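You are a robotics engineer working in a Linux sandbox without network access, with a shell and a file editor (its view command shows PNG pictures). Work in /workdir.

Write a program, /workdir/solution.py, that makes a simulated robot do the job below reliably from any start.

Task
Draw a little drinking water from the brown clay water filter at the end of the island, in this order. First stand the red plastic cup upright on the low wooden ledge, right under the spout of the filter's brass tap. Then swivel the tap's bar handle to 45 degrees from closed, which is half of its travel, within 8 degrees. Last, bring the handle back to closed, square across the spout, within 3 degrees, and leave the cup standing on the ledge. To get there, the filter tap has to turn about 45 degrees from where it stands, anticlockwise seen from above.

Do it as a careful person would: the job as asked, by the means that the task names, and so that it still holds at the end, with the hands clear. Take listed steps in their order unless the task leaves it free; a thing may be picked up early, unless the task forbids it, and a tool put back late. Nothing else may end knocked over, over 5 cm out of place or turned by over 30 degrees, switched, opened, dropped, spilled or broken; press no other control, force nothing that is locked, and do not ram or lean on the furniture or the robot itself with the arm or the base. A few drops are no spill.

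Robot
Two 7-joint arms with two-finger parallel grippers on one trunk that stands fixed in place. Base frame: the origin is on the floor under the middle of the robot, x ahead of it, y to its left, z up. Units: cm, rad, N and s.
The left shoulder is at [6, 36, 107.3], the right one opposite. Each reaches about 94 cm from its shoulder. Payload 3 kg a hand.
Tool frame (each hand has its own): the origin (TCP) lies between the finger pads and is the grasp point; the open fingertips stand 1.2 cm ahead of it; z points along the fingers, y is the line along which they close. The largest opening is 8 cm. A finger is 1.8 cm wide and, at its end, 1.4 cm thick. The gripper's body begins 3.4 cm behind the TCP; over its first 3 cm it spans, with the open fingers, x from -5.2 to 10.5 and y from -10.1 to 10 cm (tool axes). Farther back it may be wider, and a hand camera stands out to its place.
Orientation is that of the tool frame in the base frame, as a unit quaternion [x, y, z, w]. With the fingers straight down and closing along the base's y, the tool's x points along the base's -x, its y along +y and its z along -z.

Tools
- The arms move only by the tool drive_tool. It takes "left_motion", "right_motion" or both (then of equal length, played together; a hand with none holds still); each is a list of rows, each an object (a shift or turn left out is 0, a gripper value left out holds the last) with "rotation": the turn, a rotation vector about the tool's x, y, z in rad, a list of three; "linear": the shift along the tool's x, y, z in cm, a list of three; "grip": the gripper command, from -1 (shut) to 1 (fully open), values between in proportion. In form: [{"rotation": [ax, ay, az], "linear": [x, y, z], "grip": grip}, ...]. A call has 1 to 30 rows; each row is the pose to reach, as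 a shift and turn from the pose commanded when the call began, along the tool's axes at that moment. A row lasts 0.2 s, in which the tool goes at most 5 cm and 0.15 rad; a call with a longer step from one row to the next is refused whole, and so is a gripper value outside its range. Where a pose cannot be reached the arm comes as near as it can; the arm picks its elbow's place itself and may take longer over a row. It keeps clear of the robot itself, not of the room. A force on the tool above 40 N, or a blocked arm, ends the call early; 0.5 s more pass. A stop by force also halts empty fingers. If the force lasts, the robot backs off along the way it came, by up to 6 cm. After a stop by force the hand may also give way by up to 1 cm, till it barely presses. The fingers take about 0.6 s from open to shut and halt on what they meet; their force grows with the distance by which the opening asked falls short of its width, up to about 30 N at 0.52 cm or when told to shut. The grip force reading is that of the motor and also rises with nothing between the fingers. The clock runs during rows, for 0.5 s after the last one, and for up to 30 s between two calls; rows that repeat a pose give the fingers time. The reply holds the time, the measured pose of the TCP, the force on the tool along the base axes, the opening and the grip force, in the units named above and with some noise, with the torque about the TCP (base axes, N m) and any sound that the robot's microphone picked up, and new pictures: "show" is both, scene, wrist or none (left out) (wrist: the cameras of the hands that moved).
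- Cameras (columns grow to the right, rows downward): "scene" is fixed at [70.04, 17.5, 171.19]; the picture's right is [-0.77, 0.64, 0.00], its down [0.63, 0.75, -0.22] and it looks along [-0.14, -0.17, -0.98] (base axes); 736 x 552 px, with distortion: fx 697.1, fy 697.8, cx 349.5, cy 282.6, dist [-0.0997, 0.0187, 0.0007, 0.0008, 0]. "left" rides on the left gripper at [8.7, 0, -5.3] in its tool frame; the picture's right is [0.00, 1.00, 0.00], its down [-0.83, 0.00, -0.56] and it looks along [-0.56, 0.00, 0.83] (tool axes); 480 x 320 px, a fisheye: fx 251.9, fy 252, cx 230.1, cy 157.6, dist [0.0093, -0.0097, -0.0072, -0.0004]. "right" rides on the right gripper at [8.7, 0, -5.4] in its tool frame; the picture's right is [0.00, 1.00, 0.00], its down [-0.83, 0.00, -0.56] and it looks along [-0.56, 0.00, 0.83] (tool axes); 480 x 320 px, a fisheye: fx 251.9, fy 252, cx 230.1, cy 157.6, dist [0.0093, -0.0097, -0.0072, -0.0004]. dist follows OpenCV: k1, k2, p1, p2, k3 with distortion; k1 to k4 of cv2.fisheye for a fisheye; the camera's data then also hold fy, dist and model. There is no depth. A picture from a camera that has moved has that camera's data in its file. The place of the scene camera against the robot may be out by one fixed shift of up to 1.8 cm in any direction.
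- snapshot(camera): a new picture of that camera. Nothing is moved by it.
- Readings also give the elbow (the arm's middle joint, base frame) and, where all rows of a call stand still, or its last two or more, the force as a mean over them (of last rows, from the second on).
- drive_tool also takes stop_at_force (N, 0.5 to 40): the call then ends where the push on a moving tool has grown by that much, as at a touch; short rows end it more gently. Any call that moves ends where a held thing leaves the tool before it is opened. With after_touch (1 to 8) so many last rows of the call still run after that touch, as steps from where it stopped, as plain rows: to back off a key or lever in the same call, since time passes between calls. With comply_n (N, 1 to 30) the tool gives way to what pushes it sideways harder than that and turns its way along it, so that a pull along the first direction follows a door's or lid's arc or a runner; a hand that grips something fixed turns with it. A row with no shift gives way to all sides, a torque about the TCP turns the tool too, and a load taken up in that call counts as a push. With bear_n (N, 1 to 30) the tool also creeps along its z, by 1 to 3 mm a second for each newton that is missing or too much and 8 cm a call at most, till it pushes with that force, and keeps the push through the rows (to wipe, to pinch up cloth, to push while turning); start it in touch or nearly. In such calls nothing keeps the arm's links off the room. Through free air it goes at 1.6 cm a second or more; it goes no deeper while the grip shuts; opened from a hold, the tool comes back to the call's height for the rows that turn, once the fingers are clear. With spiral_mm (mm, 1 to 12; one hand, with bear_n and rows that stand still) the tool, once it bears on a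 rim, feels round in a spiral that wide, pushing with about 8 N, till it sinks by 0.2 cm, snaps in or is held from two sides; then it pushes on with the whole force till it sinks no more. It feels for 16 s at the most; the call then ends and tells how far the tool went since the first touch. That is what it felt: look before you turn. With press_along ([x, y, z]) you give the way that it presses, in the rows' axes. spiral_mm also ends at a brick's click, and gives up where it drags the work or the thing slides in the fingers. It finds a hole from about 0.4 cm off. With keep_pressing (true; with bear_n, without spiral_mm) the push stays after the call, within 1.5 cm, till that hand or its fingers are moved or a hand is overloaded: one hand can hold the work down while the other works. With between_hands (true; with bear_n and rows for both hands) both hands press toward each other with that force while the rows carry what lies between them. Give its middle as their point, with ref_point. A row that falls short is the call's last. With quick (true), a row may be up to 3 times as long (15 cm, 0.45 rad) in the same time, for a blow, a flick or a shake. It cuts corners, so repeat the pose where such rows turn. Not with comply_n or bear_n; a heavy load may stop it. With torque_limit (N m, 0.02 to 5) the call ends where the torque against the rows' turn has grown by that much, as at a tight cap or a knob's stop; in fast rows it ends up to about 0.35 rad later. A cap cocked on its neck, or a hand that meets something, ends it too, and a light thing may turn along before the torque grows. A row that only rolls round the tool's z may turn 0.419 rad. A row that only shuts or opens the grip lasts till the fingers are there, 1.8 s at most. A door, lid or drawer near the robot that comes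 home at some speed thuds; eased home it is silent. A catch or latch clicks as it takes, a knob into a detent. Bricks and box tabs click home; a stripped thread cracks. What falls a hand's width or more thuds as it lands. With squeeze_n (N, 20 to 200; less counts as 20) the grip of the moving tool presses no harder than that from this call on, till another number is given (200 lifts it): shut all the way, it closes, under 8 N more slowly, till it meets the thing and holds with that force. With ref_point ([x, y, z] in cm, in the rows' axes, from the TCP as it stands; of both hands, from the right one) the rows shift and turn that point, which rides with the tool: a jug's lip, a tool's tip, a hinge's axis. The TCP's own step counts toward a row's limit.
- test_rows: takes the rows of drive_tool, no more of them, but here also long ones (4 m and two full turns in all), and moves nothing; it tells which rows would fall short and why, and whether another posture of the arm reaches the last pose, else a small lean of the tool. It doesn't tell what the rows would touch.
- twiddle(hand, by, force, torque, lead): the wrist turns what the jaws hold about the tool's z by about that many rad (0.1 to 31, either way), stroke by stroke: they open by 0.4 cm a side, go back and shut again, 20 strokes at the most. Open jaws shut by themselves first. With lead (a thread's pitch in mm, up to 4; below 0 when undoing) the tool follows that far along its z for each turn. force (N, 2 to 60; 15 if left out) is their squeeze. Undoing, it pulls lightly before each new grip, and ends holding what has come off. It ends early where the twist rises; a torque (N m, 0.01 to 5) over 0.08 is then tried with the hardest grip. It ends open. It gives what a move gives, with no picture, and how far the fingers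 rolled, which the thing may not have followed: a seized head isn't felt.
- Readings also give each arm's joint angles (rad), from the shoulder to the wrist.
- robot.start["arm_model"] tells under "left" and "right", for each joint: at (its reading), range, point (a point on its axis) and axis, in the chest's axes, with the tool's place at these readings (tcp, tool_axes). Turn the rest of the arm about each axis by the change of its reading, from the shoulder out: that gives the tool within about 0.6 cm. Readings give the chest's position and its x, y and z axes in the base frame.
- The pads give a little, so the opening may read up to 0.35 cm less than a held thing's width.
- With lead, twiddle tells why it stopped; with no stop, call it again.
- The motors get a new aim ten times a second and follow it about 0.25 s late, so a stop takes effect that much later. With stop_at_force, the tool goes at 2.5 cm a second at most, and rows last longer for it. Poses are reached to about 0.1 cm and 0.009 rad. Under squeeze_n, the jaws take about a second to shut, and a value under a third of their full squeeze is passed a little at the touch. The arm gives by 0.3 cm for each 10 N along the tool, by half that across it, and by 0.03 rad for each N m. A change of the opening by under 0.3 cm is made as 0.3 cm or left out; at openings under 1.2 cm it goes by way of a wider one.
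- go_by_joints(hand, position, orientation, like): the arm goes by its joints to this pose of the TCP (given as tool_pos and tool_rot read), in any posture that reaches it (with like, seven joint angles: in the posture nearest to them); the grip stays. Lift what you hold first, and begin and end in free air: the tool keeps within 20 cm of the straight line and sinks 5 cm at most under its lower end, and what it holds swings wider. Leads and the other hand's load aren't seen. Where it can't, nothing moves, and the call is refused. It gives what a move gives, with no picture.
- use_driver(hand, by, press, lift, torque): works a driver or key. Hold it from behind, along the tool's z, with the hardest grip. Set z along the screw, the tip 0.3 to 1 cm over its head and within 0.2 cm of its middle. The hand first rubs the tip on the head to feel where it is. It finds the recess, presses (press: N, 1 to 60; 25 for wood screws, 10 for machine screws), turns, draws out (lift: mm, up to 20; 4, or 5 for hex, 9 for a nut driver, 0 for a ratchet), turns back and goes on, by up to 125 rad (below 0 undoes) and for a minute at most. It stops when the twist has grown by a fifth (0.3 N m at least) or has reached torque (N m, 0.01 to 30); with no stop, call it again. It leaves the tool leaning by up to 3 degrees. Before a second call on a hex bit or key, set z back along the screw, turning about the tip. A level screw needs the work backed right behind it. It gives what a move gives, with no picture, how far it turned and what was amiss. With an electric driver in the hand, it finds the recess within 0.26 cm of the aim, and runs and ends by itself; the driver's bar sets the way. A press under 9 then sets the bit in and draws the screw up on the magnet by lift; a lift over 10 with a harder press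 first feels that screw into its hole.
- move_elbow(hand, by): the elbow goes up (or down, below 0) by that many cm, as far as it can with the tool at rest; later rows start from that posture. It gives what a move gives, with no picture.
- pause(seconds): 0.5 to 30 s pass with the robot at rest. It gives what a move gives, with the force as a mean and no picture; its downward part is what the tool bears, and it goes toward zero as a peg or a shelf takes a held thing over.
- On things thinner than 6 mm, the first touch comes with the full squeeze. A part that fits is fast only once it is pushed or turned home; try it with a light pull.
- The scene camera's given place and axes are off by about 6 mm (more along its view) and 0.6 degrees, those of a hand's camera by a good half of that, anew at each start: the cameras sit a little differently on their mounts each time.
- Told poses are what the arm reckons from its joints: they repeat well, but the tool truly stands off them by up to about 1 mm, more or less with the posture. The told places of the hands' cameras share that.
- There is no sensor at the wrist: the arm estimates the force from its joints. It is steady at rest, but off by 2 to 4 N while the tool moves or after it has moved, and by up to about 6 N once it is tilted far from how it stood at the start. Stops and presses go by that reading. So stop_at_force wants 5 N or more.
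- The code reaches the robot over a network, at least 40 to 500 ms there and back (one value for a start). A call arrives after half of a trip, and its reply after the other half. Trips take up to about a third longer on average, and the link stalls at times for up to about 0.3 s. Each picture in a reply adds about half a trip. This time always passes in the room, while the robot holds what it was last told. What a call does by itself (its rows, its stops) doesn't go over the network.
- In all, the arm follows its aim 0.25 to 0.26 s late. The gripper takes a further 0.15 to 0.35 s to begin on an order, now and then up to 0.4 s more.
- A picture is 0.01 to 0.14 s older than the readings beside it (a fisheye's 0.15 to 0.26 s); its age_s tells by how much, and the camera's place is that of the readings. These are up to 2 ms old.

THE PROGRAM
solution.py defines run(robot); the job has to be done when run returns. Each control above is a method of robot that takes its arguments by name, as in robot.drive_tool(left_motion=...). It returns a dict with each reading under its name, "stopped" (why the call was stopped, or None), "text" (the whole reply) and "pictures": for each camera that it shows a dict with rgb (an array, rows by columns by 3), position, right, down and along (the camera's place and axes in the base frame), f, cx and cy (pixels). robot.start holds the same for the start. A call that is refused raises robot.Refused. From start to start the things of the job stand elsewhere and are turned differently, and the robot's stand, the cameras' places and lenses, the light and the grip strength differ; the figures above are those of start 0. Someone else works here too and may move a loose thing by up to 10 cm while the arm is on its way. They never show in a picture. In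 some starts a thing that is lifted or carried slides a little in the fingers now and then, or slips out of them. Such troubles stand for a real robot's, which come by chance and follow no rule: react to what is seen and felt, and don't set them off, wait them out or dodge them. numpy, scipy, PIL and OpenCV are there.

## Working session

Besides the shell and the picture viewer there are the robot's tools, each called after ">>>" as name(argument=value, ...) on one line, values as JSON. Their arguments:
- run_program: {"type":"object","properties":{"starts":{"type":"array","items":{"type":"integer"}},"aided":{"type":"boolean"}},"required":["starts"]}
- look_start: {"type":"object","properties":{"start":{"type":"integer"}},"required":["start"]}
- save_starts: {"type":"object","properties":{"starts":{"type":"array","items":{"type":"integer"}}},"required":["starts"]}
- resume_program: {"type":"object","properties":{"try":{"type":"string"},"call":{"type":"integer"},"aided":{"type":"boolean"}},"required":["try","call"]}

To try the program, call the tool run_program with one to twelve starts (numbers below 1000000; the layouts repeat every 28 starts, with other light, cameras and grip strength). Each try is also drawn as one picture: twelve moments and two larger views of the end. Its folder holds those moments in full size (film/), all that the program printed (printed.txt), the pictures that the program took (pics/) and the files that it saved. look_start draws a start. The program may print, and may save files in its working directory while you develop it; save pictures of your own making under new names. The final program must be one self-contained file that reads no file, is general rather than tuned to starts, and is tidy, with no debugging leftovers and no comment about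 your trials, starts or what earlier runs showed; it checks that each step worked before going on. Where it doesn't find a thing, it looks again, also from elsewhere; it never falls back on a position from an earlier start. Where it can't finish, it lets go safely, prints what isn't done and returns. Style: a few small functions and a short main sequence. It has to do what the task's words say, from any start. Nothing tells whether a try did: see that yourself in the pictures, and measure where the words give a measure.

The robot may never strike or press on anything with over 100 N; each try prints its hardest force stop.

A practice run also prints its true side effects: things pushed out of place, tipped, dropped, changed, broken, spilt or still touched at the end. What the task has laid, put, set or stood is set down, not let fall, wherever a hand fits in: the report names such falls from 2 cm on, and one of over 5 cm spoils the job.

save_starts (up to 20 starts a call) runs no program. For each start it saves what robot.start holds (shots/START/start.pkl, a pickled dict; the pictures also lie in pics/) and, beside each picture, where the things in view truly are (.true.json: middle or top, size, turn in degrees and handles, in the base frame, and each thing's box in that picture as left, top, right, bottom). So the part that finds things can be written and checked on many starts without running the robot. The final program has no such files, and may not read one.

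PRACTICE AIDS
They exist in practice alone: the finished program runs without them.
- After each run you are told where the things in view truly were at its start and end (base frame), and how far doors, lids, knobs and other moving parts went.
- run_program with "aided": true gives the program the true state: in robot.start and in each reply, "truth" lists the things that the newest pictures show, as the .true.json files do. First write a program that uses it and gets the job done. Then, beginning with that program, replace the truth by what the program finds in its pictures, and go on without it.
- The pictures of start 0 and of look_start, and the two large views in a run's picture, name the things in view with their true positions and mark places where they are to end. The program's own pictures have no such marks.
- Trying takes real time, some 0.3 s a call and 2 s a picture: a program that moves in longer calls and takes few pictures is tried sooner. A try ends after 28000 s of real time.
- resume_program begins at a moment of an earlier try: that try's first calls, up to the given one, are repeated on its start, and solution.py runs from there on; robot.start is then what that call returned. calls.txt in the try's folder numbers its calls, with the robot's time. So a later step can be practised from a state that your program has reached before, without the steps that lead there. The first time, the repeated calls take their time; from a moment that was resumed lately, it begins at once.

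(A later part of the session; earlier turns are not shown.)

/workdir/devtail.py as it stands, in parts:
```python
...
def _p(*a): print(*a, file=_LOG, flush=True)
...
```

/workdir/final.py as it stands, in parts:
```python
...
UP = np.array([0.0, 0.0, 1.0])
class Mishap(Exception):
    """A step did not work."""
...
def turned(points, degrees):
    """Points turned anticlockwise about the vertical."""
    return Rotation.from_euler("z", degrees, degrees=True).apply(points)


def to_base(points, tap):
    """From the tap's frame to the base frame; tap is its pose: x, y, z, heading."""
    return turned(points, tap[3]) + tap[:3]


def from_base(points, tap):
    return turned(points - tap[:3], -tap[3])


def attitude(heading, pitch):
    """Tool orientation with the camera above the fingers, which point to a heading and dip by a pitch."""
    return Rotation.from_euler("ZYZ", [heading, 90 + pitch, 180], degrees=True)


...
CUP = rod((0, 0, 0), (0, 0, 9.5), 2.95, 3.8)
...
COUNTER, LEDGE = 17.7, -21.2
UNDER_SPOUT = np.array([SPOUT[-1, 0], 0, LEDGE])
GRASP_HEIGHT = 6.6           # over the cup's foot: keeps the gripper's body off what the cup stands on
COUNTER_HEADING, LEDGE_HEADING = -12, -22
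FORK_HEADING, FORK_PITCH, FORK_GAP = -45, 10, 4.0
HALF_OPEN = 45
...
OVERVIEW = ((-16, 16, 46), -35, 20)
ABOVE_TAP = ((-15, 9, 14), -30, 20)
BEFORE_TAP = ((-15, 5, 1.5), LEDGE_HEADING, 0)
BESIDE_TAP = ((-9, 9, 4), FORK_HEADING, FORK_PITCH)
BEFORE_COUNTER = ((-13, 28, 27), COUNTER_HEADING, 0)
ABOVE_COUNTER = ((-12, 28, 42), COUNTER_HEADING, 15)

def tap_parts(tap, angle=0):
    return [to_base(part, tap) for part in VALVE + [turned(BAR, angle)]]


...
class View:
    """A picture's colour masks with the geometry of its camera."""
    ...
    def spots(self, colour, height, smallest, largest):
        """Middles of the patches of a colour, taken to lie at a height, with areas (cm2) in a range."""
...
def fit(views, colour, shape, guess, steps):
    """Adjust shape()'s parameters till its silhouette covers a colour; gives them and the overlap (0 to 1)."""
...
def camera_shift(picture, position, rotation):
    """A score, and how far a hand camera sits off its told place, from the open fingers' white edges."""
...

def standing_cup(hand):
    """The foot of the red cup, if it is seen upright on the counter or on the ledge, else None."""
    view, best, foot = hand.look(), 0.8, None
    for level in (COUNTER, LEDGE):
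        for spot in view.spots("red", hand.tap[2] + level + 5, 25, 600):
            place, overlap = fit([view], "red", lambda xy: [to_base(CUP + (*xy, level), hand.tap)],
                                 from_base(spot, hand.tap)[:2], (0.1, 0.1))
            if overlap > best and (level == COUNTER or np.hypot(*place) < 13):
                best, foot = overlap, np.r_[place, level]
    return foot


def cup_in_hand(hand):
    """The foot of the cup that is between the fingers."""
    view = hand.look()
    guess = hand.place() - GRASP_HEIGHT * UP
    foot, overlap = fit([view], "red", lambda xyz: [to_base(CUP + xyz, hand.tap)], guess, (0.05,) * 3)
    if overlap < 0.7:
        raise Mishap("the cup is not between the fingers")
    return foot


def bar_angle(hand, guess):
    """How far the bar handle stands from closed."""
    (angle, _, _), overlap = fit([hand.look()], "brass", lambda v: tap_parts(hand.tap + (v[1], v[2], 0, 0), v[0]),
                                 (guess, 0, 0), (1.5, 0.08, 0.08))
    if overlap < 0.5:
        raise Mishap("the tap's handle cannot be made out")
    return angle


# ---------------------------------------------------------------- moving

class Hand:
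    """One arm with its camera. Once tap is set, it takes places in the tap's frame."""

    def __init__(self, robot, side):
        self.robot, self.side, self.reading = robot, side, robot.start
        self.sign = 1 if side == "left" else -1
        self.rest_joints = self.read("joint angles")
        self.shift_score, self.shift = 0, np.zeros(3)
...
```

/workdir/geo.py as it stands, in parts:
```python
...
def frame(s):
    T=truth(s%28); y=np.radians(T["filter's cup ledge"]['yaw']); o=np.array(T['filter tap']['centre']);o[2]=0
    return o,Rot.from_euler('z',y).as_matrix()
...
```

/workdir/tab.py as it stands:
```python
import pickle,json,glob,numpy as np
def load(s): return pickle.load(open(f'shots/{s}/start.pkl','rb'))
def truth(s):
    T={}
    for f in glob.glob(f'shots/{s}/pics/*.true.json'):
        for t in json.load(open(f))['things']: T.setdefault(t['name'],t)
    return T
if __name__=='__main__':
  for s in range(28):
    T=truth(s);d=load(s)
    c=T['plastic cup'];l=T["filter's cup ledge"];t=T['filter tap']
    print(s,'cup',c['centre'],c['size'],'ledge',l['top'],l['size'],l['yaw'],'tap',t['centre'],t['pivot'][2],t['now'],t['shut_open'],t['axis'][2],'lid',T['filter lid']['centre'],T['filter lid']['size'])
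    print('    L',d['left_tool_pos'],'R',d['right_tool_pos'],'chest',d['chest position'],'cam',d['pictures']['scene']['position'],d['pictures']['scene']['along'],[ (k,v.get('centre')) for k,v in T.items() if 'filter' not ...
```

```bash
cd /workdir && python3 - <<'E'
s=open('final.py').read()
a=s.index('def standing_cup(hand):')
s=s[:a]+'''def standing_cup(hand):
    """The foot of the red cup, if it is seen upright near by on the counter or the ledge, else None."""
    view, best, foot = hand.look(), 0.8, None
    for level, within in ((COUNTER, 45), (LEDGE, 13)):
        for spot in view.spots("red", hand.tap[2] + level + 5, 25, 600):
            place, overlap = fit([view], "red", lambda xy: [to_base(CUP + (*xy, level), hand.tap)],
                                 from_base(spot, hand.tap)[:2], (0.1, 0.1))
            if overlap > best and np.hypot(*place) < within:
                best, foot = overlap, np.r_[place, level]
    return foot


def cup_in_hand(hand):
    """The foot of the cup that is between the fingers."""
    foot, overlap = fit([hand.look()], "red", lambda xyz: [to_base(CUP + xyz, hand.tap)],
                        hand.place() - GRASP_HEIGHT * UP, (0.05, 0.05, 0.05))
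    if overlap < 0.6 or hand.read("finger_gap") < CUP_GAPS[0]:
        raise Mishap("the cup is not between the fingers")
    return foot


def bar_angle(hand, guess):
    """How far the bar handle stands from closed."""
    found, overlap = fit([hand.look()], "brass", lambda v: tap_parts(hand.tap + (v[1], v[2], 0, 0), v[0]),
                         (guess, 0, 0), (1.5, 0.08, 0.08))
    if overlap < 0.5:
        raise Mishap("the tap's handle cannot be made out")
    return found[0]


# ---------------------------------------------------------------- moving

class Hand:
    """One arm with its camera. Once tap is set, it takes places in the tap's frame."""

    def __init__(self, robot, side):
        self.robot, self.side, self.reading = robot, side, robot.start
        self.sign = 1 if side == "left" else -1
        self.rest_joints = self.read("joint angles")
        self.shift_score, self.shift = 0, np.zeros(3)
        self.tap = None

    def read(self, name):
        return self.reading[f"{self.side}_{name}"]

    def pose(self):
        return np.array(self.read("tool_pos")), Rotation.from_quat(self.read("tool_rot"))

    def place(self):
        return from_base(self.pose()[0], self.tap)

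    def holds_cup(self):
        return CUP_GAPS[0] < self.read("finger_gap") < CUP_GAPS[1]

    def play(self, rows, **options):
        self.reading = self.robot.drive_tool(**{f"{self.side}_motion": rows}, **options)

    def grip(self, gap):
        self.play([{"grip": 2 * gap / WIDE - 1}] * 2, squeeze_n=20)

    def look(self):
        """A picture taken at rest; the camera is set against the open fingers till that is sure."""
        self.play([{"linear": [0, 0, 0]}], show="wrist")
        picture = self.reading["pictures"][self.side]
        if self.shift_score < 0.65 and self.read("finger_gap") > WIDE - 0.1:
            score, shift = camera_shift(picture, *self.pose())
            if score > self.shift_score:
                self.shift_score, self.shift = score, shift
        return View(picture, self.shift)

    def confirm(self, goal, goal_rotation):
        position, rotation = self.pose()
        missed = np.linalg.norm(goal - position) > 1 or (goal_rotation * rotation.inv()).magnitude() > 0.07
        if self.reading["stopped"] or missed:
            raise Mishap(self.reading["stopped"] or "the hand fell short of a pose")

    def drive(self, goal, goal_rotation, step=3.0, to_touch=False, **options):
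        """Go straight to a pose of the base frame, which has to be reached unless a touch is sought."""
        position, rotation = self.pose()
        shift, turn = rotation.inv().apply(goal - position), (rotation.inv() * goal_rotation).as_rotvec()
        count = int(np.clip(np.ceil(max(np.linalg.norm(shift) / step, np.linalg.norm(turn) / 0.12)), 1, 30))
        self.play([{"linear": (shift * part).tolist(), "rotation": (turn * part).tolist()}
                   for part in np.arange(1, count + 1) / count], **options)
        if not to_touch:
            self.confirm(goal, goal_rotation)

    def swing(self, goal, goal_rotation, like):
        """Go by the joints, high above everything, into a posture near the given one."""
        self.reading = self.robot.go_by_joints(hand=self.side, position=[float(x) for x in goal],
                                               orientation=goal_rotation.as_quat().tolist(), like=list(like))
        self.confirm(goal, goal_rotation)

    def move(self, place, heading, pitch=0, **options):
        self.drive(to_base(place, self.tap), attitude(self.tap[3] + heading, pitch), **options)

    def nudge(self, shift, **options):
        position, rotation = self.pose()
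        self.drive(position + turned(shift, self.tap[3]), rotation, **options)

    def withdraw(self):
        """Back straight out into the free air before the filter and the counter."""
        ahead = turned(self.pose()[1].apply(UP), -self.tap[3]) * (1, 1, 0)
        depth = self.place()[0] - FREE_AIR
        if depth > 1:
            self.nudge(-ahead * depth / max(ahead[0], 0.5), step=2)


def face_filter(hand):
    """Swing to the overview with the elbow up and in line between the shoulder and the wrist."""
    place, heading, pitch = OVERVIEW
    position, rotation = to_base(place, hand.tap), attitude(hand.tap[3] + heading, pitch)
    x, y, _ = position - 20 * rotation.apply(UP) - (6, 36 * hand.sign, 0)
    bearing = np.arctan2(y, x)
    bend = (bearing - np.radians(hand.tap[3] + heading)) % (2 * np.pi)
    hand.swing(position, rotation, [-hand.sign * bearing, 0.3, 0, 2.1, hand.sign * (np.pi - bend), 1.3, 0])


def persist(step, hand, *arguments, tries=3):
    """Do a step; where it goes wrong, back out, open empty fingers and begin it again."""
    for tries_left in reversed(range(tries)):
        try:
            return step(hand, *arguments)
        except Mishap:
            hand.withdraw()
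            if not hand.holds_cup():
                hand.grip(WIDE)
            if not tries_left:
                raise


# ---------------------------------------------------------------- the filter

def find_filter(robot):
    """Survey from high up; gives the hand on the better side, facing the filter."""
    hands = [Hand(robot, "left"), Hand(robot, "right")]
    for hand in hands:
        position, rotation = hand.pose()
        hand.drive(np.r_[position[:2], 130], rotation)
    for x, y in ((45, 40), (32, 55), (55, 22)):
        for hand in hands:
            hand.swing(np.array([x, hand.sign * y, 135]), attitude(180, 60), hand.rest_joints)
        scene = View(robot.snapshot(camera="scene")["pictures"]["scene"])
        tap = spot_tap([scene] + [hand.look() for hand in hands])
        if tap is not None:
            hand = hands[0] if to_base(OVERVIEW[0], tap)[1] > 0 else hands[1]
            hand.tap = tap
            face_filter(hand)
            hand.tap = spot_tap([hand.look()])
            if hand.tap is not None:
                return hand
    raise Mishap("the filter's tap is not seen")


def measure_tap(hand):
    """Fix the tap's frame from three close views that agree."""
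    views = []
    for vantage in (ABOVE_TAP, BESIDE_TAP, BEFORE_TAP):
        hand.move(*vantage)
        views.append(hand.look())
        tap, overlap = fit(views, "brass", tap_parts, hand.tap, (0.08, 0.08, 0.08, 1.5))
        if overlap < 0.55:
            raise Mishap("the tap does not look as it should")
        hand.tap = tap
    if hand.shift_score < 0.4:
        raise Mishap("the hand's camera does not make out the fingers")


# ---------------------------------------------------------------- the cup

def find_cup(hand):
    for vantage in (BEFORE_TAP, BEFORE_COUNTER, ABOVE_COUNTER, OVERVIEW):
        hand.move(*vantage)
        foot = standing_cup(hand)
        if foot is not None:
            return foot
    raise Mishap("the red cup is not seen standing on the counter or the ledge")


def is_under_spout(foot):
    return np.linalg.norm(foot - UNDER_SPOUT) < 1.2


def check_cup(hand):
    if not is_under_spout(find_cup(hand)):
        raise Mishap("the cup does not stand under the spout")


def way_in(hand, foot):
    """Go before the level that a cup's foot is on; gives the heading and the direction to reach it by."""
    place, heading, _ = BEFORE_COUNTER if foot[2] > 0 else BEFORE_TAP
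    hand.move(place, heading, step=2.5)
    return heading, turned((1, 0, 0), heading)


def reach_cup(hand, foot):
    """Bring the open fingers round the cup, looking anew on the way; gives where it stands by then."""
    heading, ahead = way_in(hand, foot)
    for _ in range(8):
        grasp = foot + GRASP_HEIGHT * UP
        standoff = max(8, (grasp - hand.place()) @ ahead - 5)
        hand.move(grasp - standoff * ahead, heading)
        before, foot = foot, standing_cup(hand)
        if foot is None:
            raise Mishap("the cup went out of sight")
        if standoff == 8 and np.linalg.norm(foot - before) < 0.7:
            grasp = foot + GRASP_HEIGHT * UP
            hand.move(grasp - 5.5 * ahead, heading)
            hand.move(grasp - 0.5 * ahead, heading, step=0.5, stop_at_force=10)
            if np.linalg.norm(cup_in_hand(hand) - foot) < 1.2:
                return foot
            break
    raise Mishap("the cup does not stay put")


def lift_cup(hand, foot):
    """Grip the cup and bring it out; one that stays behind in the fingers is set down again."""
    hand.grip(0)
    if not hand.holds_cup():
        raise Mishap("the fingers missed the cup")
    hand.nudge(LIFT * UP, step=1)
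    if np.linalg.norm(cup_in_hand(hand) - foot - LIFT * UP) > 1.5:
        lower_cup(hand, foot)
        raise Mishap("the cup slid in the fingers")
    hand.withdraw()


def lower_cup(hand, spot):
    """Lower the held cup till it stands on a spot, let go and back out."""
    foot = cup_in_hand(hand)
    for _ in range(4):
        hand.nudge(spot - foot - 0.7 * UP, step=0.2, to_touch=True, stop_at_force=5)
        foot = cup_in_hand(hand)
        if foot[2] - spot[2] < 0.6:
            hand.grip(WIDE)
            hand.withdraw()
            return
    raise Mishap("the cup does not come down on its place")


def set_cup(hand, spot):
    """Carry the held cup to a spot, allowing for how it sits in the fingers, and stand it there."""
    heading, ahead = way_in(hand, spot)
    for standoff, step in ((12, 2), (0, 1)):
        foot = cup_in_hand(hand)
        hand.move(hand.place() - foot + spot + LIFT * UP - standoff * ahead, heading, step=step)
    lower_cup(hand, spot)


def stand_cup(hand):
    """Fetch the cup to under the spout; if it cannot be stood there, it goes back to where it was."""
    foot = find_cup(hand)
    if is_under_spout(foot):
        return
    foot = reach_cup(hand, foot)
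    try:
        lift_cup(hand, foot)
        persist(set_cup, hand, UNDER_SPOUT, tries=2)
    finally:
        if hand.holds_cup():
            hand.withdraw()
            set_cup(hand, foot)
    check_cup(hand)


# ---------------------------------------------------------------- the handle

def push_place(angle, side):
    """Where the hand is when its left (side 1) or right (side -1) finger touches the bar at an angle."""
    reach, setback = (3.1, 0.3) if side > 0 else (2.4, 1.2)
    return turned((0.5 * side, reach, 0.2), angle) - turned((setback, side * FORK_GAP / 2, 0), FORK_HEADING)


def fork_bar(hand):
    """Slide the half-open fingers round the bar's near end."""
    hand.move(*BESIDE_TAP)
    hand.grip(FORK_GAP)
    entry = push_place(bar_angle(hand, HALF_OPEN / 2), 1) + turned((-0.2, 0.65, 0), FORK_HEADING)
    hand.move(entry - turned((4, 0, 0), FORK_HEADING), FORK_HEADING, FORK_PITCH)
    hand.move(entry, FORK_HEADING, FORK_PITCH, step=0.5, stop_at_force=12)


def open_tap(hand):
    """Push the forked bar round to half open in shrinking strides, measuring it after each."""
    aim = 0.55 * HALF_OPEN
    hand.move(push_place(aim, 1), FORK_HEADING, FORK_PITCH, step=0.3)
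    for _ in range(7):
        rest = HALF_OPEN - bar_angle(hand, aim)
        if rest < 2.5:
            break
        stride = rest - 1 if rest < 9 else 0.65 * rest
        hand.nudge(push_place(aim + stride, 1) - push_place(aim, 1), step=0.2)
        aim += stride
    if abs(rest) > 6:
        raise Mishap(f"the handle went to {HALF_OPEN - rest:.0f} degrees")
    hand.robot.pause(seconds=1)


def shut_tap(hand):
    """Push the forked bar back till its stop is felt, then draw back and see that it is square."""
    for force in (7, 14, 22):
        hand.move(push_place(14, -1), FORK_HEADING, FORK_PITCH, step=0.4)
        hand.move(push_place(-10, -1), FORK_HEADING, FORK_PITCH, step=0.07, to_touch=True, stop_at_force=force)
        hand.move(*BESIDE_TAP, step=1.5)
        if abs(bar_angle(hand, 0)) < 2:
            return
        fork_bar(hand)
    raise Mishap("the handle does not go back to closed")


def draw_water(hand):
    fork_bar(hand)
    try:
        open_tap(hand)
    finally:
        shut_tap(hand)
    hand.grip(WIDE)


def run(robot):
    steps = [(measure_tap, "find the tap"),
             (stand_cup, "stand the cup under the spout"),
             (draw_water, "open the tap halfway and shut it again"),
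             (check_cup, "leave the cup standing on the ledge")]
    try:
        hand = find_filter(robot)
        while steps:
            persist(steps[0][0], hand)
            del steps[0]
        print("Done: the cup stands under the spout, and the tap was half open and is shut again.")
    except (Mishap, robot.Refused) as trouble:
        print(f"Not done: {'; '.join(name for _, name in steps)} ({trouble}).")
'''
s=s.replace('''COUNTER_HEADING, LEDGE_HEADING = -12, -22
''','''LIFT = 2.6                   # clears low things on the counter, and keeps the rim under the spout
WIDE, CUP_GAPS = 8.0, (5.5, 7.8)
FREE_AIR = -13               # up to this x the hand and the cup are clear of the filter and the counter
COUNTER_HEADING, LEDGE_HEADING = -12, -22
''').replace("BEFORE_COUNTER = ((-13, 28, 27)","BEFORE_COUNTER = ((FREE_AIR, 28, 27)").replace("ABOVE_COUNTER = ((-12, 28, 42)","ABOVE_COUNTER = ((FREE_AIR, 28, 42)")
open('final.py','w').write(s)
E
cat > faults.py <<'E'

# ---- development only: forced faults to exercise the recovery paths
import time
FAULT = {}
_run = run
def run(robot):
    import hashlib
    key = tuple(np.round(robot.start["left_tool_pos"], 1))
    FAULT["kind"] = KINDS.get(str(key[0]), None); _p("FAULT", key, FAULT); print("FAULT", FAULT)
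    _run(robot)
_nudge, _move = Hand.nudge, Hand.move
def _loosen(s):
    s.play([{"grip": 1}] * 3); s.play([{"grip": -1}] * 5)
def nudge(s, shift, **k):
    who = sys._getframe(1).f_code.co_name
    if FAULT["kind"] == "edge" and who == "withdraw" and s.holds_cup():
        FAULT["kind"] = None; _nudge(s, turned((-4, 0, 0), -12)); s.play([{"grip": 1}] * 3); _nudge(s, 1.5 * UP); s.play([{"grip": -1}] * 5); raise Mishap("forced slip")
    _nudge(s, shift, **k)
    if FAULT["kind"] == "lift" and who == "lift_cup":
        FAULT["kind"] = None; _loosen(s)
def move(s, place, *a, **k):
    who = sys._getframe(1).f_code.co_name
    if FAULT["kind"] == "ledge" and who == "set_cup" and k.get("step") == 1:
        FAULT["kind"] = None; _move(s, np.array(place) + (-1, 3, 0), *a, **k); s.play([{"grip": 1}] * 3); _nudge(s, (-6, 2.4, 0)); s.play([{"grip": -1}] * 5); raise Mishap("forced slip")
    if FAULT["kind"] == "shut" and who == "shut_tap" and k.get("to_touch"):
        FAULT["kind"] = None; return
    _move(s, place, *a, **k)
    if FAULT["kind"] == "hover" and who == "set_cup" and k.get("step") == 1:
        FAULT["kind"] = None; _loosen(s)
Hand.nudge, Hand.move = nudge, move
_spot = spot_tap
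def spot_tap(v):
    if str(FAULT["kind"]).startswith("blind"):
        FAULT["n"] = FAULT.get("n", 0) + 1
        if FAULT["n"] in (1, 3): _spot(v); return None
    return _spot(v)
_sc = standing_cup
def standing_cup(h):
    r = _sc(h)
    if str(FAULT["kind"]).startswith("blind"):
        FAULT["m"] = FAULT.get("m", 0) + 1
        if FAULT["m"] <= 3: return None
    return r
E
python3 - <<'E'
from tab import load
import numpy as np
plan={0:'lift',1:'edge',3:'ledge',4:'hover',6:'shut',22:'blind',9:'blind',11:'blind',10:'ledge'}
K={str(np.round(load(s)['left_tool_pos'],1)[0]):k for s,k in plan.items()};print(K,len(K))
open('solution.py','w').write(open('final.py').read()+open('devtail.py').read()+'\nKINDS=%r\n'%K+open('faults.py').read())
E
python3 -c "import solution"; rm -f dev.txt; wc -l final.py
```

```text
{'58.6': 'lift', '58.8': 'edge', '58.2': 'ledge', '63.0': 'hover', '53.0': 'shut', '64.6': 'blind', '40.5': 'blind', '57.3': 'blind', '33.3': 'ledge'} 9
544 final.py
```

>>> run_program(starts=[0,1,3,4,6,22,9,11,10], aided=true)

```text
start 0: the program ran to its end; ended at 129 s after 89 calls; force stops 0; side effects: none; picture: runs/014_start0/film.png
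truly, at the start (base frame, cm): plastic cup middle [78.5, 12.0, 96.3], turned -45.0 degrees; filter's cup ledge top [53.4, 1.8, 52.6], turned -45.0 degrees; filter tap middle [55.9, -0.7, 73.7], turned to 0.0 degrees (shut 0.0, open 90.0); filter lid middle [66.5, -11.3, 105.5], turned -45.0 degrees; filter's top pot middle [66.5, -11.3, 95.5], turned -45.0 degrees; ice shaver pusher middle [99.1, 19.2, 113.1], turned to -0.0 degrees (shut 0.0, open 115.0); ice shaver middle [99.7, 17.0, 104.0], turned -135.0 degrees
truly, at the end (base frame, cm): plastic cup middle [53.5, 1.8, 57.4], turned -56.0 degrees; filter's cup ledge top [53.4, 1.8, 52.6], turned -45.0 degrees; filter tap middle [55.9, -0.7, 73.7], turned to 0.0 degrees (shut 0.0, open 90.0); filter's top pot middle [66.5, -11.3, 95.5], turned -45.0 degrees; filter lid middle [66.5, -11.3, 105.5], turned -45.0 degrees
truly, parts that move: filter tap turns from 0 (shut) to 90 (open) degrees: 0 at the start, 0 to 46.7 on the way, 0 at the end; ice shaver pusher turns from 0 (shut) to 115 (open) degrees: -0 at the start, -0 to -0 on the way, -0 at the end; ice shaver disc turns from 0 (shut) to 360 (open) degrees: 0 at the start, 0 to 0 on the way, 0 at the end; ice shaver wheel turns from 0 (shut) to 360 (open) degrees: 0 at the start, 0 to 0 on the way, 0 at the end
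FAULT {'kind': 'lift'}
MISHAP ('the cup slid in the fingers',)
Done: the cup stands under the spout, and the tap was half open and is shut again.

start 1: the program ran to its end; ended at 149 s after 85 calls; force stops 0; side effects: none; picture: runs/014_start1/film.png
truly, at the start (base frame, cm): plastic cup middle [49.0, -52.0, 96.3], turned -90.0 degrees; filter's cup ledge top [24.0, -41.5, 52.6], turned -90.0 degrees; filter tap middle [24.0, -45.0, 73.7], turned to 0.0 degrees (shut 0.0, open 90.0); filter lid middle [24.0, -60.0, 105.5], turned -90.0 degrees; filter's top pot middle [24.0, -60.0, 95.5], turned -90.0 degrees; ice shaver disc middle [68.0, -61.5, 109.5], turned to 0.0 degrees (shut 0.0, open 360.0); ice shaver pusher middle [68.6, -61.5, 113.1], turned to -0.0 degrees (shut 0.0, open 115.0); ice shaver middle [67.5, -63.5, 104.0], turned 180.0 degrees
truly, at the end (base frame, cm): plastic cup middle [24.1, -41.4, 57.4], turned -104.0 degrees; filter's cup ledge top [24.0, -41.5, 52.6], turned -90.0 degrees; filter tap middle [24.0, -45.0, 73.7], turned to -0.0 degrees (shut 0.0, open 90.0); filter's top pot middle [24.0, -60.0, 95.5], turned -90.0 degrees; filter lid middle [24.0, -60.0, 105.5], turned -90.0 degrees
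truly, parts that move: filter tap turns from 0 (shut) to 90 (open) degrees: 0 at the start, 0 to 43.9 on the way, -0 at the end; ice shaver disc turns from 0 (shut) to 360 (open) degrees: 0 at the start, 0 to 0 on the way, 0 at the end; ice shaver pusher turns from 0 (shut) to 115 (open) degrees: -0 at the start, -0 to -0 on the way, -0 at the end; ice shaver wheel turns from 0 (shut) to 360 (open) degrees: 0 at the start, 0 to 0 on the way, 0 at the end
FAULT {'kind': 'edge'}
MISHAP ('forced slip',)
Done: the cup stands under the spout, and the tap was half open and is shut again.

start 3: the program ran to its end; ended at 155 s after 90 calls; force stops 0; side effects: none; picture: runs/014_start3/film.png
truly, at the start (base frame, cm): plastic cup middle [58.7, 14.8, 96.3], turned 45.0 degrees; filter's cup ledge top [68.9, -10.3, 52.6], turned 45.0 degrees; filter tap middle [71.4, -7.8, 73.7], turned to 0.0 degrees (shut 0.0, open 90.0); ice shaver pusher middle [51.5, 35.4, 113.1], turned to -0.0 degrees (shut 0.0, open 115.0); ice shaver disc middle [52.0, 35.0, 109.5], turned to 0.0 degrees (shut 0.0, open 360.0); ice shaver middle [53.7, 36.1, 104.0], turned -45.0 degrees; ice shaver wheel middle [46.6, 49.6, 112.2], turned to 0.0 degrees (shut 0.0, open 360.0); filter lid middle [82.0, 2.8, 105.5], turned 45.0 degrees; filter's top pot middle [82.0, 2.8, 95.5], turned 45.0 degrees; plastic cup middle [67.5, 54.8, 96.3], turned 45.0 degrees
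truly, at the end (base frame, cm): plastic cup middle [69.0, -10.2, 57.4], turned 34.0 degrees; filter's cup ledge top [68.9, -10.3, 52.6], turned 45.0 degrees; filter tap middle [71.4, -7.8, 73.7], turned to 0.0 degrees (shut 0.0, open 90.0); ice shaver pusher middle [51.5, 35.4, 113.1], turned to -0.0 degrees (shut 0.0, open 115.0); ice shaver wheel middle [46.6, 49.6, 112.2], turned to 0.0 degrees (shut 0.0, open 360.0); ice shaver disc middle [52.0, 35.0, 109.5], turned to 0.0 degrees (shut 0.0, open 360.0); filter's top pot middle [82.0, 2.8, 95.5], turned 45.0 degrees; ice shaver middle [53.7, 36.1, 104.0], turned -45.0 degrees; scale pan middle [50.9, 67.9, 112.7], turned 45.0 degrees; filter lid middle [82.0, 2.8, 105.5], turned 45.0 degrees
truly, parts that move: filter tap turns from 0 (shut) to 90 (open) degrees: 0 at the start, 0 to 44.6 on the way, 0 at the end; ice shaver pusher turns from 0 (shut) to 115 (open) degrees: -0 at the start, -0 to -0 on the way, -0 at the end; ice shaver disc turns from 0 (shut) to 360 (open) degrees: 0 at the start, 0 to 0 on the way, 0 at the end; ice shaver wheel turns from 0 (shut) to 360 (open) degrees: 0 at the start, 0 to 0 on the way, 0 at the end; market scale plate slides from -3 (shut) to 22 (open) mm: -0 at the start, -0 to -0 on the way, -0 at the end
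FAULT {'kind': 'ledge'}
MISHAP ('forced slip',)
MISHAP ('the cup is not between the fingers',)
Done: the cup stands under the spout, and the tap was half open and is shut again.

start 4: the program ran to its end; ended at 97 s after 66 calls; force stops 0; side effects: none; picture: runs/014_start4/film.png
truly, at the start (base frame, cm): plastic cup middle [71.4, 4.9, 96.3], turned -45.0 degrees; filter's cup ledge top [46.3, -5.3, 52.6], turned -45.0 degrees; filter tap middle [48.8, -7.8, 73.7], turned to 0.0 degrees (shut 0.0, open 90.0); filter lid middle [59.4, -18.4, 105.5], turned -45.0 degrees; filter's top pot middle [59.4, -18.4, 95.5], turned -45.0 degrees; ice shaver pusher middle [92.0, 12.1, 113.1], turned to -0.0 degrees (shut 0.0, open 115.0); ice shaver disc middle [91.6, 11.7, 109.5], turned to 0.0 degrees (shut 0.0, open 360.0); ice shaver middle [92.6, 9.9, 104.0], turned -135.0 degrees; ice shaver wheel middle [106.2, 17.1, 112.2], turned to 0.0 degrees (shut 0.0, open 360.0)
truly, at the end (base frame, cm): plastic cup middle [46.1, -5.2, 57.4], turned -57.0 degrees; filter's cup ledge top [46.3, -5.3, 52.6], turned -45.0 degrees; filter tap middle [48.8, -7.8, 73.7], turned to 0.0 degrees (shut 0.0, open 90.0); filter's top pot middle [59.4, -18.4, 95.5], turned -45.0 degrees; filter lid middle [59.4, -18.4, 105.5], turned -45.0 degrees
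truly, parts that move: filter tap turns from 0 (shut) to 90 (open) degrees: 0 at the start, 0 to 44 on the way, 0 at the end; ice shaver pusher turns from 0 (shut) to 115 (open) degrees: -0 at the start, -0 to -0 on the way, -0 at the end; ice shaver disc turns from 0 (shut) to 360 (open) degrees: 0 at the start, 0 to 0 on the way, 0 at the end; ice shaver wheel turns from 0 (shut) to 360 (open) degrees: 0 at the start, 0 to 0 on the way, 0 at the end
FAULT {'kind': 'hover'}
Done: the cup stands under the spout, and the tap was half open and is shut again.

start 6: the program ran to its end; ended at 109 s after 72 calls; force stops 0; side effects: none; picture: runs/014_start6/film.png
truly, at the start (base frame, cm): plastic cup middle [49.0, -52.0, 96.3], turned -90.0 degrees; filter's cup ledge top [24.0, -41.5, 52.6], turned -90.0 degrees; filter tap middle [24.0, -45.0, 73.7], turned to 0.0 degrees (shut 0.0, open 90.0); filter lid middle [24.0, -60.0, 105.5], turned -90.0 degrees; ice shaver pusher middle [68.6, -61.5, 113.1], turned to -0.0 degrees (shut 0.0, open 115.0); ice shaver disc middle [68.0, -61.5, 109.5], turned to 0.0 degrees (shut 0.0, open 360.0); filter's top pot middle [24.0, -60.0, 95.5], turned -90.0 degrees; ice shaver middle [67.5, -63.5, 104.0], turned 180.0 degrees; ice shaver wheel middle [82.1, -68.0, 112.2], turned to 0.0 degrees (shut 0.0, open 360.0)
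truly, at the end (base frame, cm): plastic cup middle [24.1, -41.4, 57.4], turned -105.0 degrees; filter's cup ledge top [24.0, -41.5, 52.6], turned -90.0 degrees; filter tap middle [24.0, -45.0, 73.7], turned to 0.0 degrees (shut 0.0, open 90.0); filter's top pot middle [24.0, -60.0, 95.5], turned -90.0 degrees; filter lid middle [24.0, -60.0, 105.5], turned -90.0 degrees
truly, parts that move: filter tap turns from 0 (shut) to 90 (open) degrees: 0 at the start, 0 to 45.4 on the way, 0 at the end; ice shaver pusher turns from 0 (shut) to 115 (open) degrees: -0 at the start, -0 to -0 on the way, -0 at the end; ice shaver disc turns from 0 (shut) to 360 (open) degrees: 0 at the start, 0 to 0 on the way, 0 at the end; ice shaver wheel turns from 0 (shut) to 360 (open) degrees: 0 at the start, 0 to 0 on the way, 0 at the end
FAULT {'kind': 'shut'}
Done: the cup stands under the spout, and the tap was half open and is shut again.

start 22: the program ran to its end; ended at 23 s after 15 calls; force stops 0; side effects: none; picture: runs/014_start22/film.png
truly, at the start (base frame, cm): plastic cup middle [58.7, 14.8, 96.3], turned 45.0 degrees; filter's cup ledge top [68.9, -10.3, 52.6], turned 45.0 degrees; filter tap middle [71.4, -7.8, 73.7], turned to 0.0 degrees (shut 0.0, open 90.0); ice shaver disc middle [52.0, 35.0, 109.5], turned to 0.0 degrees (shut 0.0, open 360.0); ice shaver pusher middle [51.5, 35.4, 113.1], turned to -0.0 degrees (shut 0.0, open 115.0); ice shaver middle [53.7, 36.1, 104.0], turned -45.0 degrees; filter lid middle [82.0, 2.8, 105.5], turned 45.0 degrees; filter's top pot middle [82.0, 2.8, 95.5], turned 45.0 degrees; ice shaver wheel middle [46.6, 49.6, 112.2], turned to 0.0 degrees (shut 0.0, open 360.0); plastic cup middle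 [67.5, 54.8, 96.3], turned 45.0 degrees; dry coconut middle [89.1, 49.5, 97.0], turned 45.0 degrees
truly, at the end (base frame, cm): plastic cup middle [58.7, 14.8, 96.3], turned 45.0 degrees; filter's cup ledge top [68.9, -10.3, 52.6], turned 45.0 degrees; filter tap middle [71.4, -7.8, 73.7], turned to 0.0 degrees (shut 0.0, open 90.0); ice shaver wheel middle [46.6, 49.6, 112.2], turned to 0.0 degrees (shut 0.0, open 360.0); scale pan middle [50.9, 67.9, 112.7], turned 45.0 degrees; ice shaver pusher middle [51.5, 35.4, 113.1], turned to -0.0 degrees (shut 0.0, open 115.0); filter lid middle [82.0, 2.8, 105.5], turned 45.0 degrees; ice shaver disc middle [52.0, 35.0, 109.5], turned to 0.0 degrees (shut 0.0, open 360.0); grater pusher middle [1.7, 70.4, 117.3], turned to -0.0 degrees (shut 0.0, open 115.0); coconut grater crank middle [2.4, 70.3, 110.0], turned to 0.0 degrees (shut 0.0, open 360.0); filter's top pot middle [82.0, 2.8, 95.5], turned 45.0 degrees; market scale middle [51.0, 67.9, 99.7], turned 135.0 degrees; ice shaver middle [53.7, 36.1, 104.0], turned -45.0 degrees
truly, parts that move: filter tap turns from 0 (shut) to 90 (open) degrees: 0 at the start, 0 to 0 on the way, 0 at the end; ice shaver disc turns from 0 (shut) to 360 (open) degrees: 0 at the start, 0 to 0 on the way, 0 at the end; ice shaver pusher turns from 0 (shut) to 115 (open) degrees: -0 at the start, -0 to -0 on the way, -0 at the end; ice shaver wheel turns from 0 (shut) to 360 (open) degrees: 0 at the start, 0 to 0 on the way, 0 at the end; grater pusher turns from 0 (shut) to 115 (open) degrees: -0 at the start, -0 to -0 on the way, -0 at the end; coconut grater crank turns from 0 (shut) to 360 (open) degrees: 0 at the start, 0 to 0 on the way, 0 at the end
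FAULT {'kind': 'blind'}
Not done: find the tap; stand the cup under the spout; open the tap halfway and shut it again; leave the cup standing on the ledge (it found no way there; nothing moved).

start 9: the program ran to its end; ended at 22 s after 15 calls; force stops 0; side effects: none; picture: runs/014_start9/film.png
truly, at the start (base frame, cm): plastic cup middle [49.0, -52.0, 96.3], turned -90.0 degrees; filter's cup ledge top [24.0, -41.5, 52.6], turned -90.0 degrees; filter tap middle [24.0, -45.0, 73.7], turned to 0.0 degrees (shut 0.0, open 90.0); filter lid middle [24.0, -60.0, 105.5], turned -90.0 degrees; filter's top pot middle [24.0, -60.0, 95.5], turned -90.0 degrees; ice shaver pusher middle [68.6, -61.5, 113.1], turned to -0.0 degrees (shut 0.0, open 115.0); ice shaver disc middle [68.0, -61.5, 109.5], turned to 0.0 degrees (shut 0.0, open 360.0); ice shaver middle [67.5, -63.5, 104.0], turned 180.0 degrees
truly, at the end (base frame, cm): plastic cup middle [49.0, -52.0, 96.3], turned -90.0 degrees; filter's cup ledge top [24.0, -41.5, 52.6], turned -90.0 degrees; filter tap middle [24.0, -45.0, 73.7], turned to 0.0 degrees (shut 0.0, open 90.0); filter lid middle [24.0, -60.0, 105.5], turned -90.0 degrees; spice bun middle [29.9, 60.1, 93.2]; filter's top pot middle [24.0, -60.0, 95.5], turned -90.0 degrees; spice bun middle [39.9, 60.0, 93.3]; ice shaver pusher middle [68.6, -61.5, 113.1], turned to -0.0 degrees (shut 0.0, open 115.0); ice shaver disc middle [68.0, -61.5, 109.5], turned to 0.0 degrees (shut 0.0, open 360.0); stand mixer head middle [48.0, 93.1, 120.1], turned to -0.0 degrees (shut 0.0, open 50.0)
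truly, parts that move: filter tap turns from 0 (shut) to 90 (open) degrees: 0 at the start, 0 to 0 on the way, 0 at the end; ice shaver pusher turns from 0 (shut) to 115 (open) degrees: -0 at the start, -0 to -0 on the way, -0 at the end; ice shaver disc turns from 0 (shut) to 360 (open) degrees: 0 at the start, 0 to 0 on the way, 0 at the end; stand mixer head turns from 0 (shut) to 50 (open) degrees: -0 at the start, -0 to -0 on the way, -0 at the end
FAULT {'kind': 'blind'}
Not done: find the tap; stand the cup under the spout; open the tap halfway and shut it again; leave the cup standing on the ledge (it found no way there; nothing moved).

start 11: the program ran to its end; ended at 26 s after 15 calls; force stops 0; side effects: none; picture: runs/014_start11/film.png
truly, at the start (base frame, cm): plastic cup middle [75.0, 1.4, 96.3], turned -45.0 degrees; filter's cup ledge top [49.9, -8.8, 52.6], turned -45.0 degrees; filter tap middle [52.3, -11.3, 73.7], turned to 0.0 degrees (shut 0.0, open 90.0); filter lid middle [62.9, -21.9, 105.5], turned -45.0 degrees; filter's top pot middle [62.9, -21.9, 95.5], turned -45.0 degrees; ice shaver pusher middle [95.5, 8.6, 113.1], turned to -0.0 degrees (shut 0.0, open 115.0); ice shaver disc middle [95.1, 8.1, 109.5], turned to 0.0 degrees (shut 0.0, open 360.0); ice shaver middle [96.2, 6.4, 104.0], turned -135.0 degrees
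truly, at the end (base frame, cm): plastic cup middle [75.0, 1.4, 96.3], turned -45.0 degrees; filter's cup ledge top [49.9, -8.8, 52.6], turned -45.0 degrees; filter tap middle [52.3, -11.3, 73.7], turned to 0.0 degrees (shut 0.0, open 90.0); filter lid middle [62.9, -21.9, 105.5], turned -45.0 degrees; ice shaver pusher middle [95.5, 8.6, 113.1], turned to -0.0 degrees (shut 0.0, open 115.0); ice shaver disc middle [95.1, 8.1, 109.5], turned to 0.0 degrees (shut 0.0, open 360.0); filter's top pot middle [62.9, -21.9, 95.5], turned -45.0 degrees
truly, parts that move: filter tap turns from 0 (shut) to 90 (open) degrees: 0 at the start, 0 to 0 on the way, 0 at the end; ice shaver pusher turns from 0 (shut) to 115 (open) degrees: -0 at the start, -0 to -0 on the way, -0 at the end; ice shaver disc turns from 0 (shut) to 360 (open) degrees: 0 at the start, 0 to 0 on the way, 0 at the end
FAULT {'kind': 'blind'}
Not done: find the tap; stand the cup under the spout; open the tap halfway and shut it again; leave the cup standing on the ledge (it found no way there; nothing moved).

start 10: the program ran to its end; ended at 159 s after 90 calls; force stops 0; side effects: none; picture: runs/014_start10/film.png
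truly, at the start (base frame, cm): plastic cup middle [49.0, -52.0, 96.3], turned -90.0 degrees; filter's cup ledge top [24.0, -41.5, 52.6], turned -90.0 degrees; filter tap middle [24.0, -45.0, 73.7], turned to 0.0 degrees (shut 0.0, open 90.0); filter lid middle [24.0, -60.0, 105.5], turned -90.0 degrees; filter's top pot middle [24.0, -60.0, 95.5], turned -90.0 degrees; ice shaver pusher middle [68.6, -61.5, 113.1], turned to -0.0 degrees (shut 0.0, open 115.0); ice shaver disc middle [68.0, -61.5, 109.5], turned to 0.0 degrees (shut 0.0, open 360.0); ice shaver middle [67.5, -63.5, 104.0], turned 180.0 degrees
truly, at the end (base frame, cm): plastic cup middle [23.9, -41.4, 57.4], turned -116.0 degrees; filter's cup ledge top [24.0, -41.5, 52.6], turned -90.0 degrees; filter tap middle [24.0, -45.0, 73.7], turned to -0.0 degrees (shut 0.0, open 90.0); filter's top pot middle [24.0, -60.0, 95.5], turned -90.0 degrees; filter lid middle [24.0, -60.0, 105.5], turned -90.0 degrees
truly, parts that move: filter tap turns from 0 (shut) to 90 (open) degrees: 0 at the start, 0 to 45 on the way, -0 at the end; ice shaver pusher turns from 0 (shut) to 115 (open) degrees: -0 at the start, -0 to -0 on the way, -0 at the end; ice shaver disc turns from 0 (shut) to 360 (open) degrees: 0 at the start, 0 to 0 on the way, 0 at the end; ice shaver wheel turns from 0 (shut) to 360 (open) degrees: 0 at the start, 0 to 0 on the way, 0 at the end
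FAULT {'kind': 'ledge'}
MISHAP ('forced slip',)
MISHAP ('the cup is not between the fingers',)
Done: the cup stands under the spout, and the tap was half open and is shut again.
```

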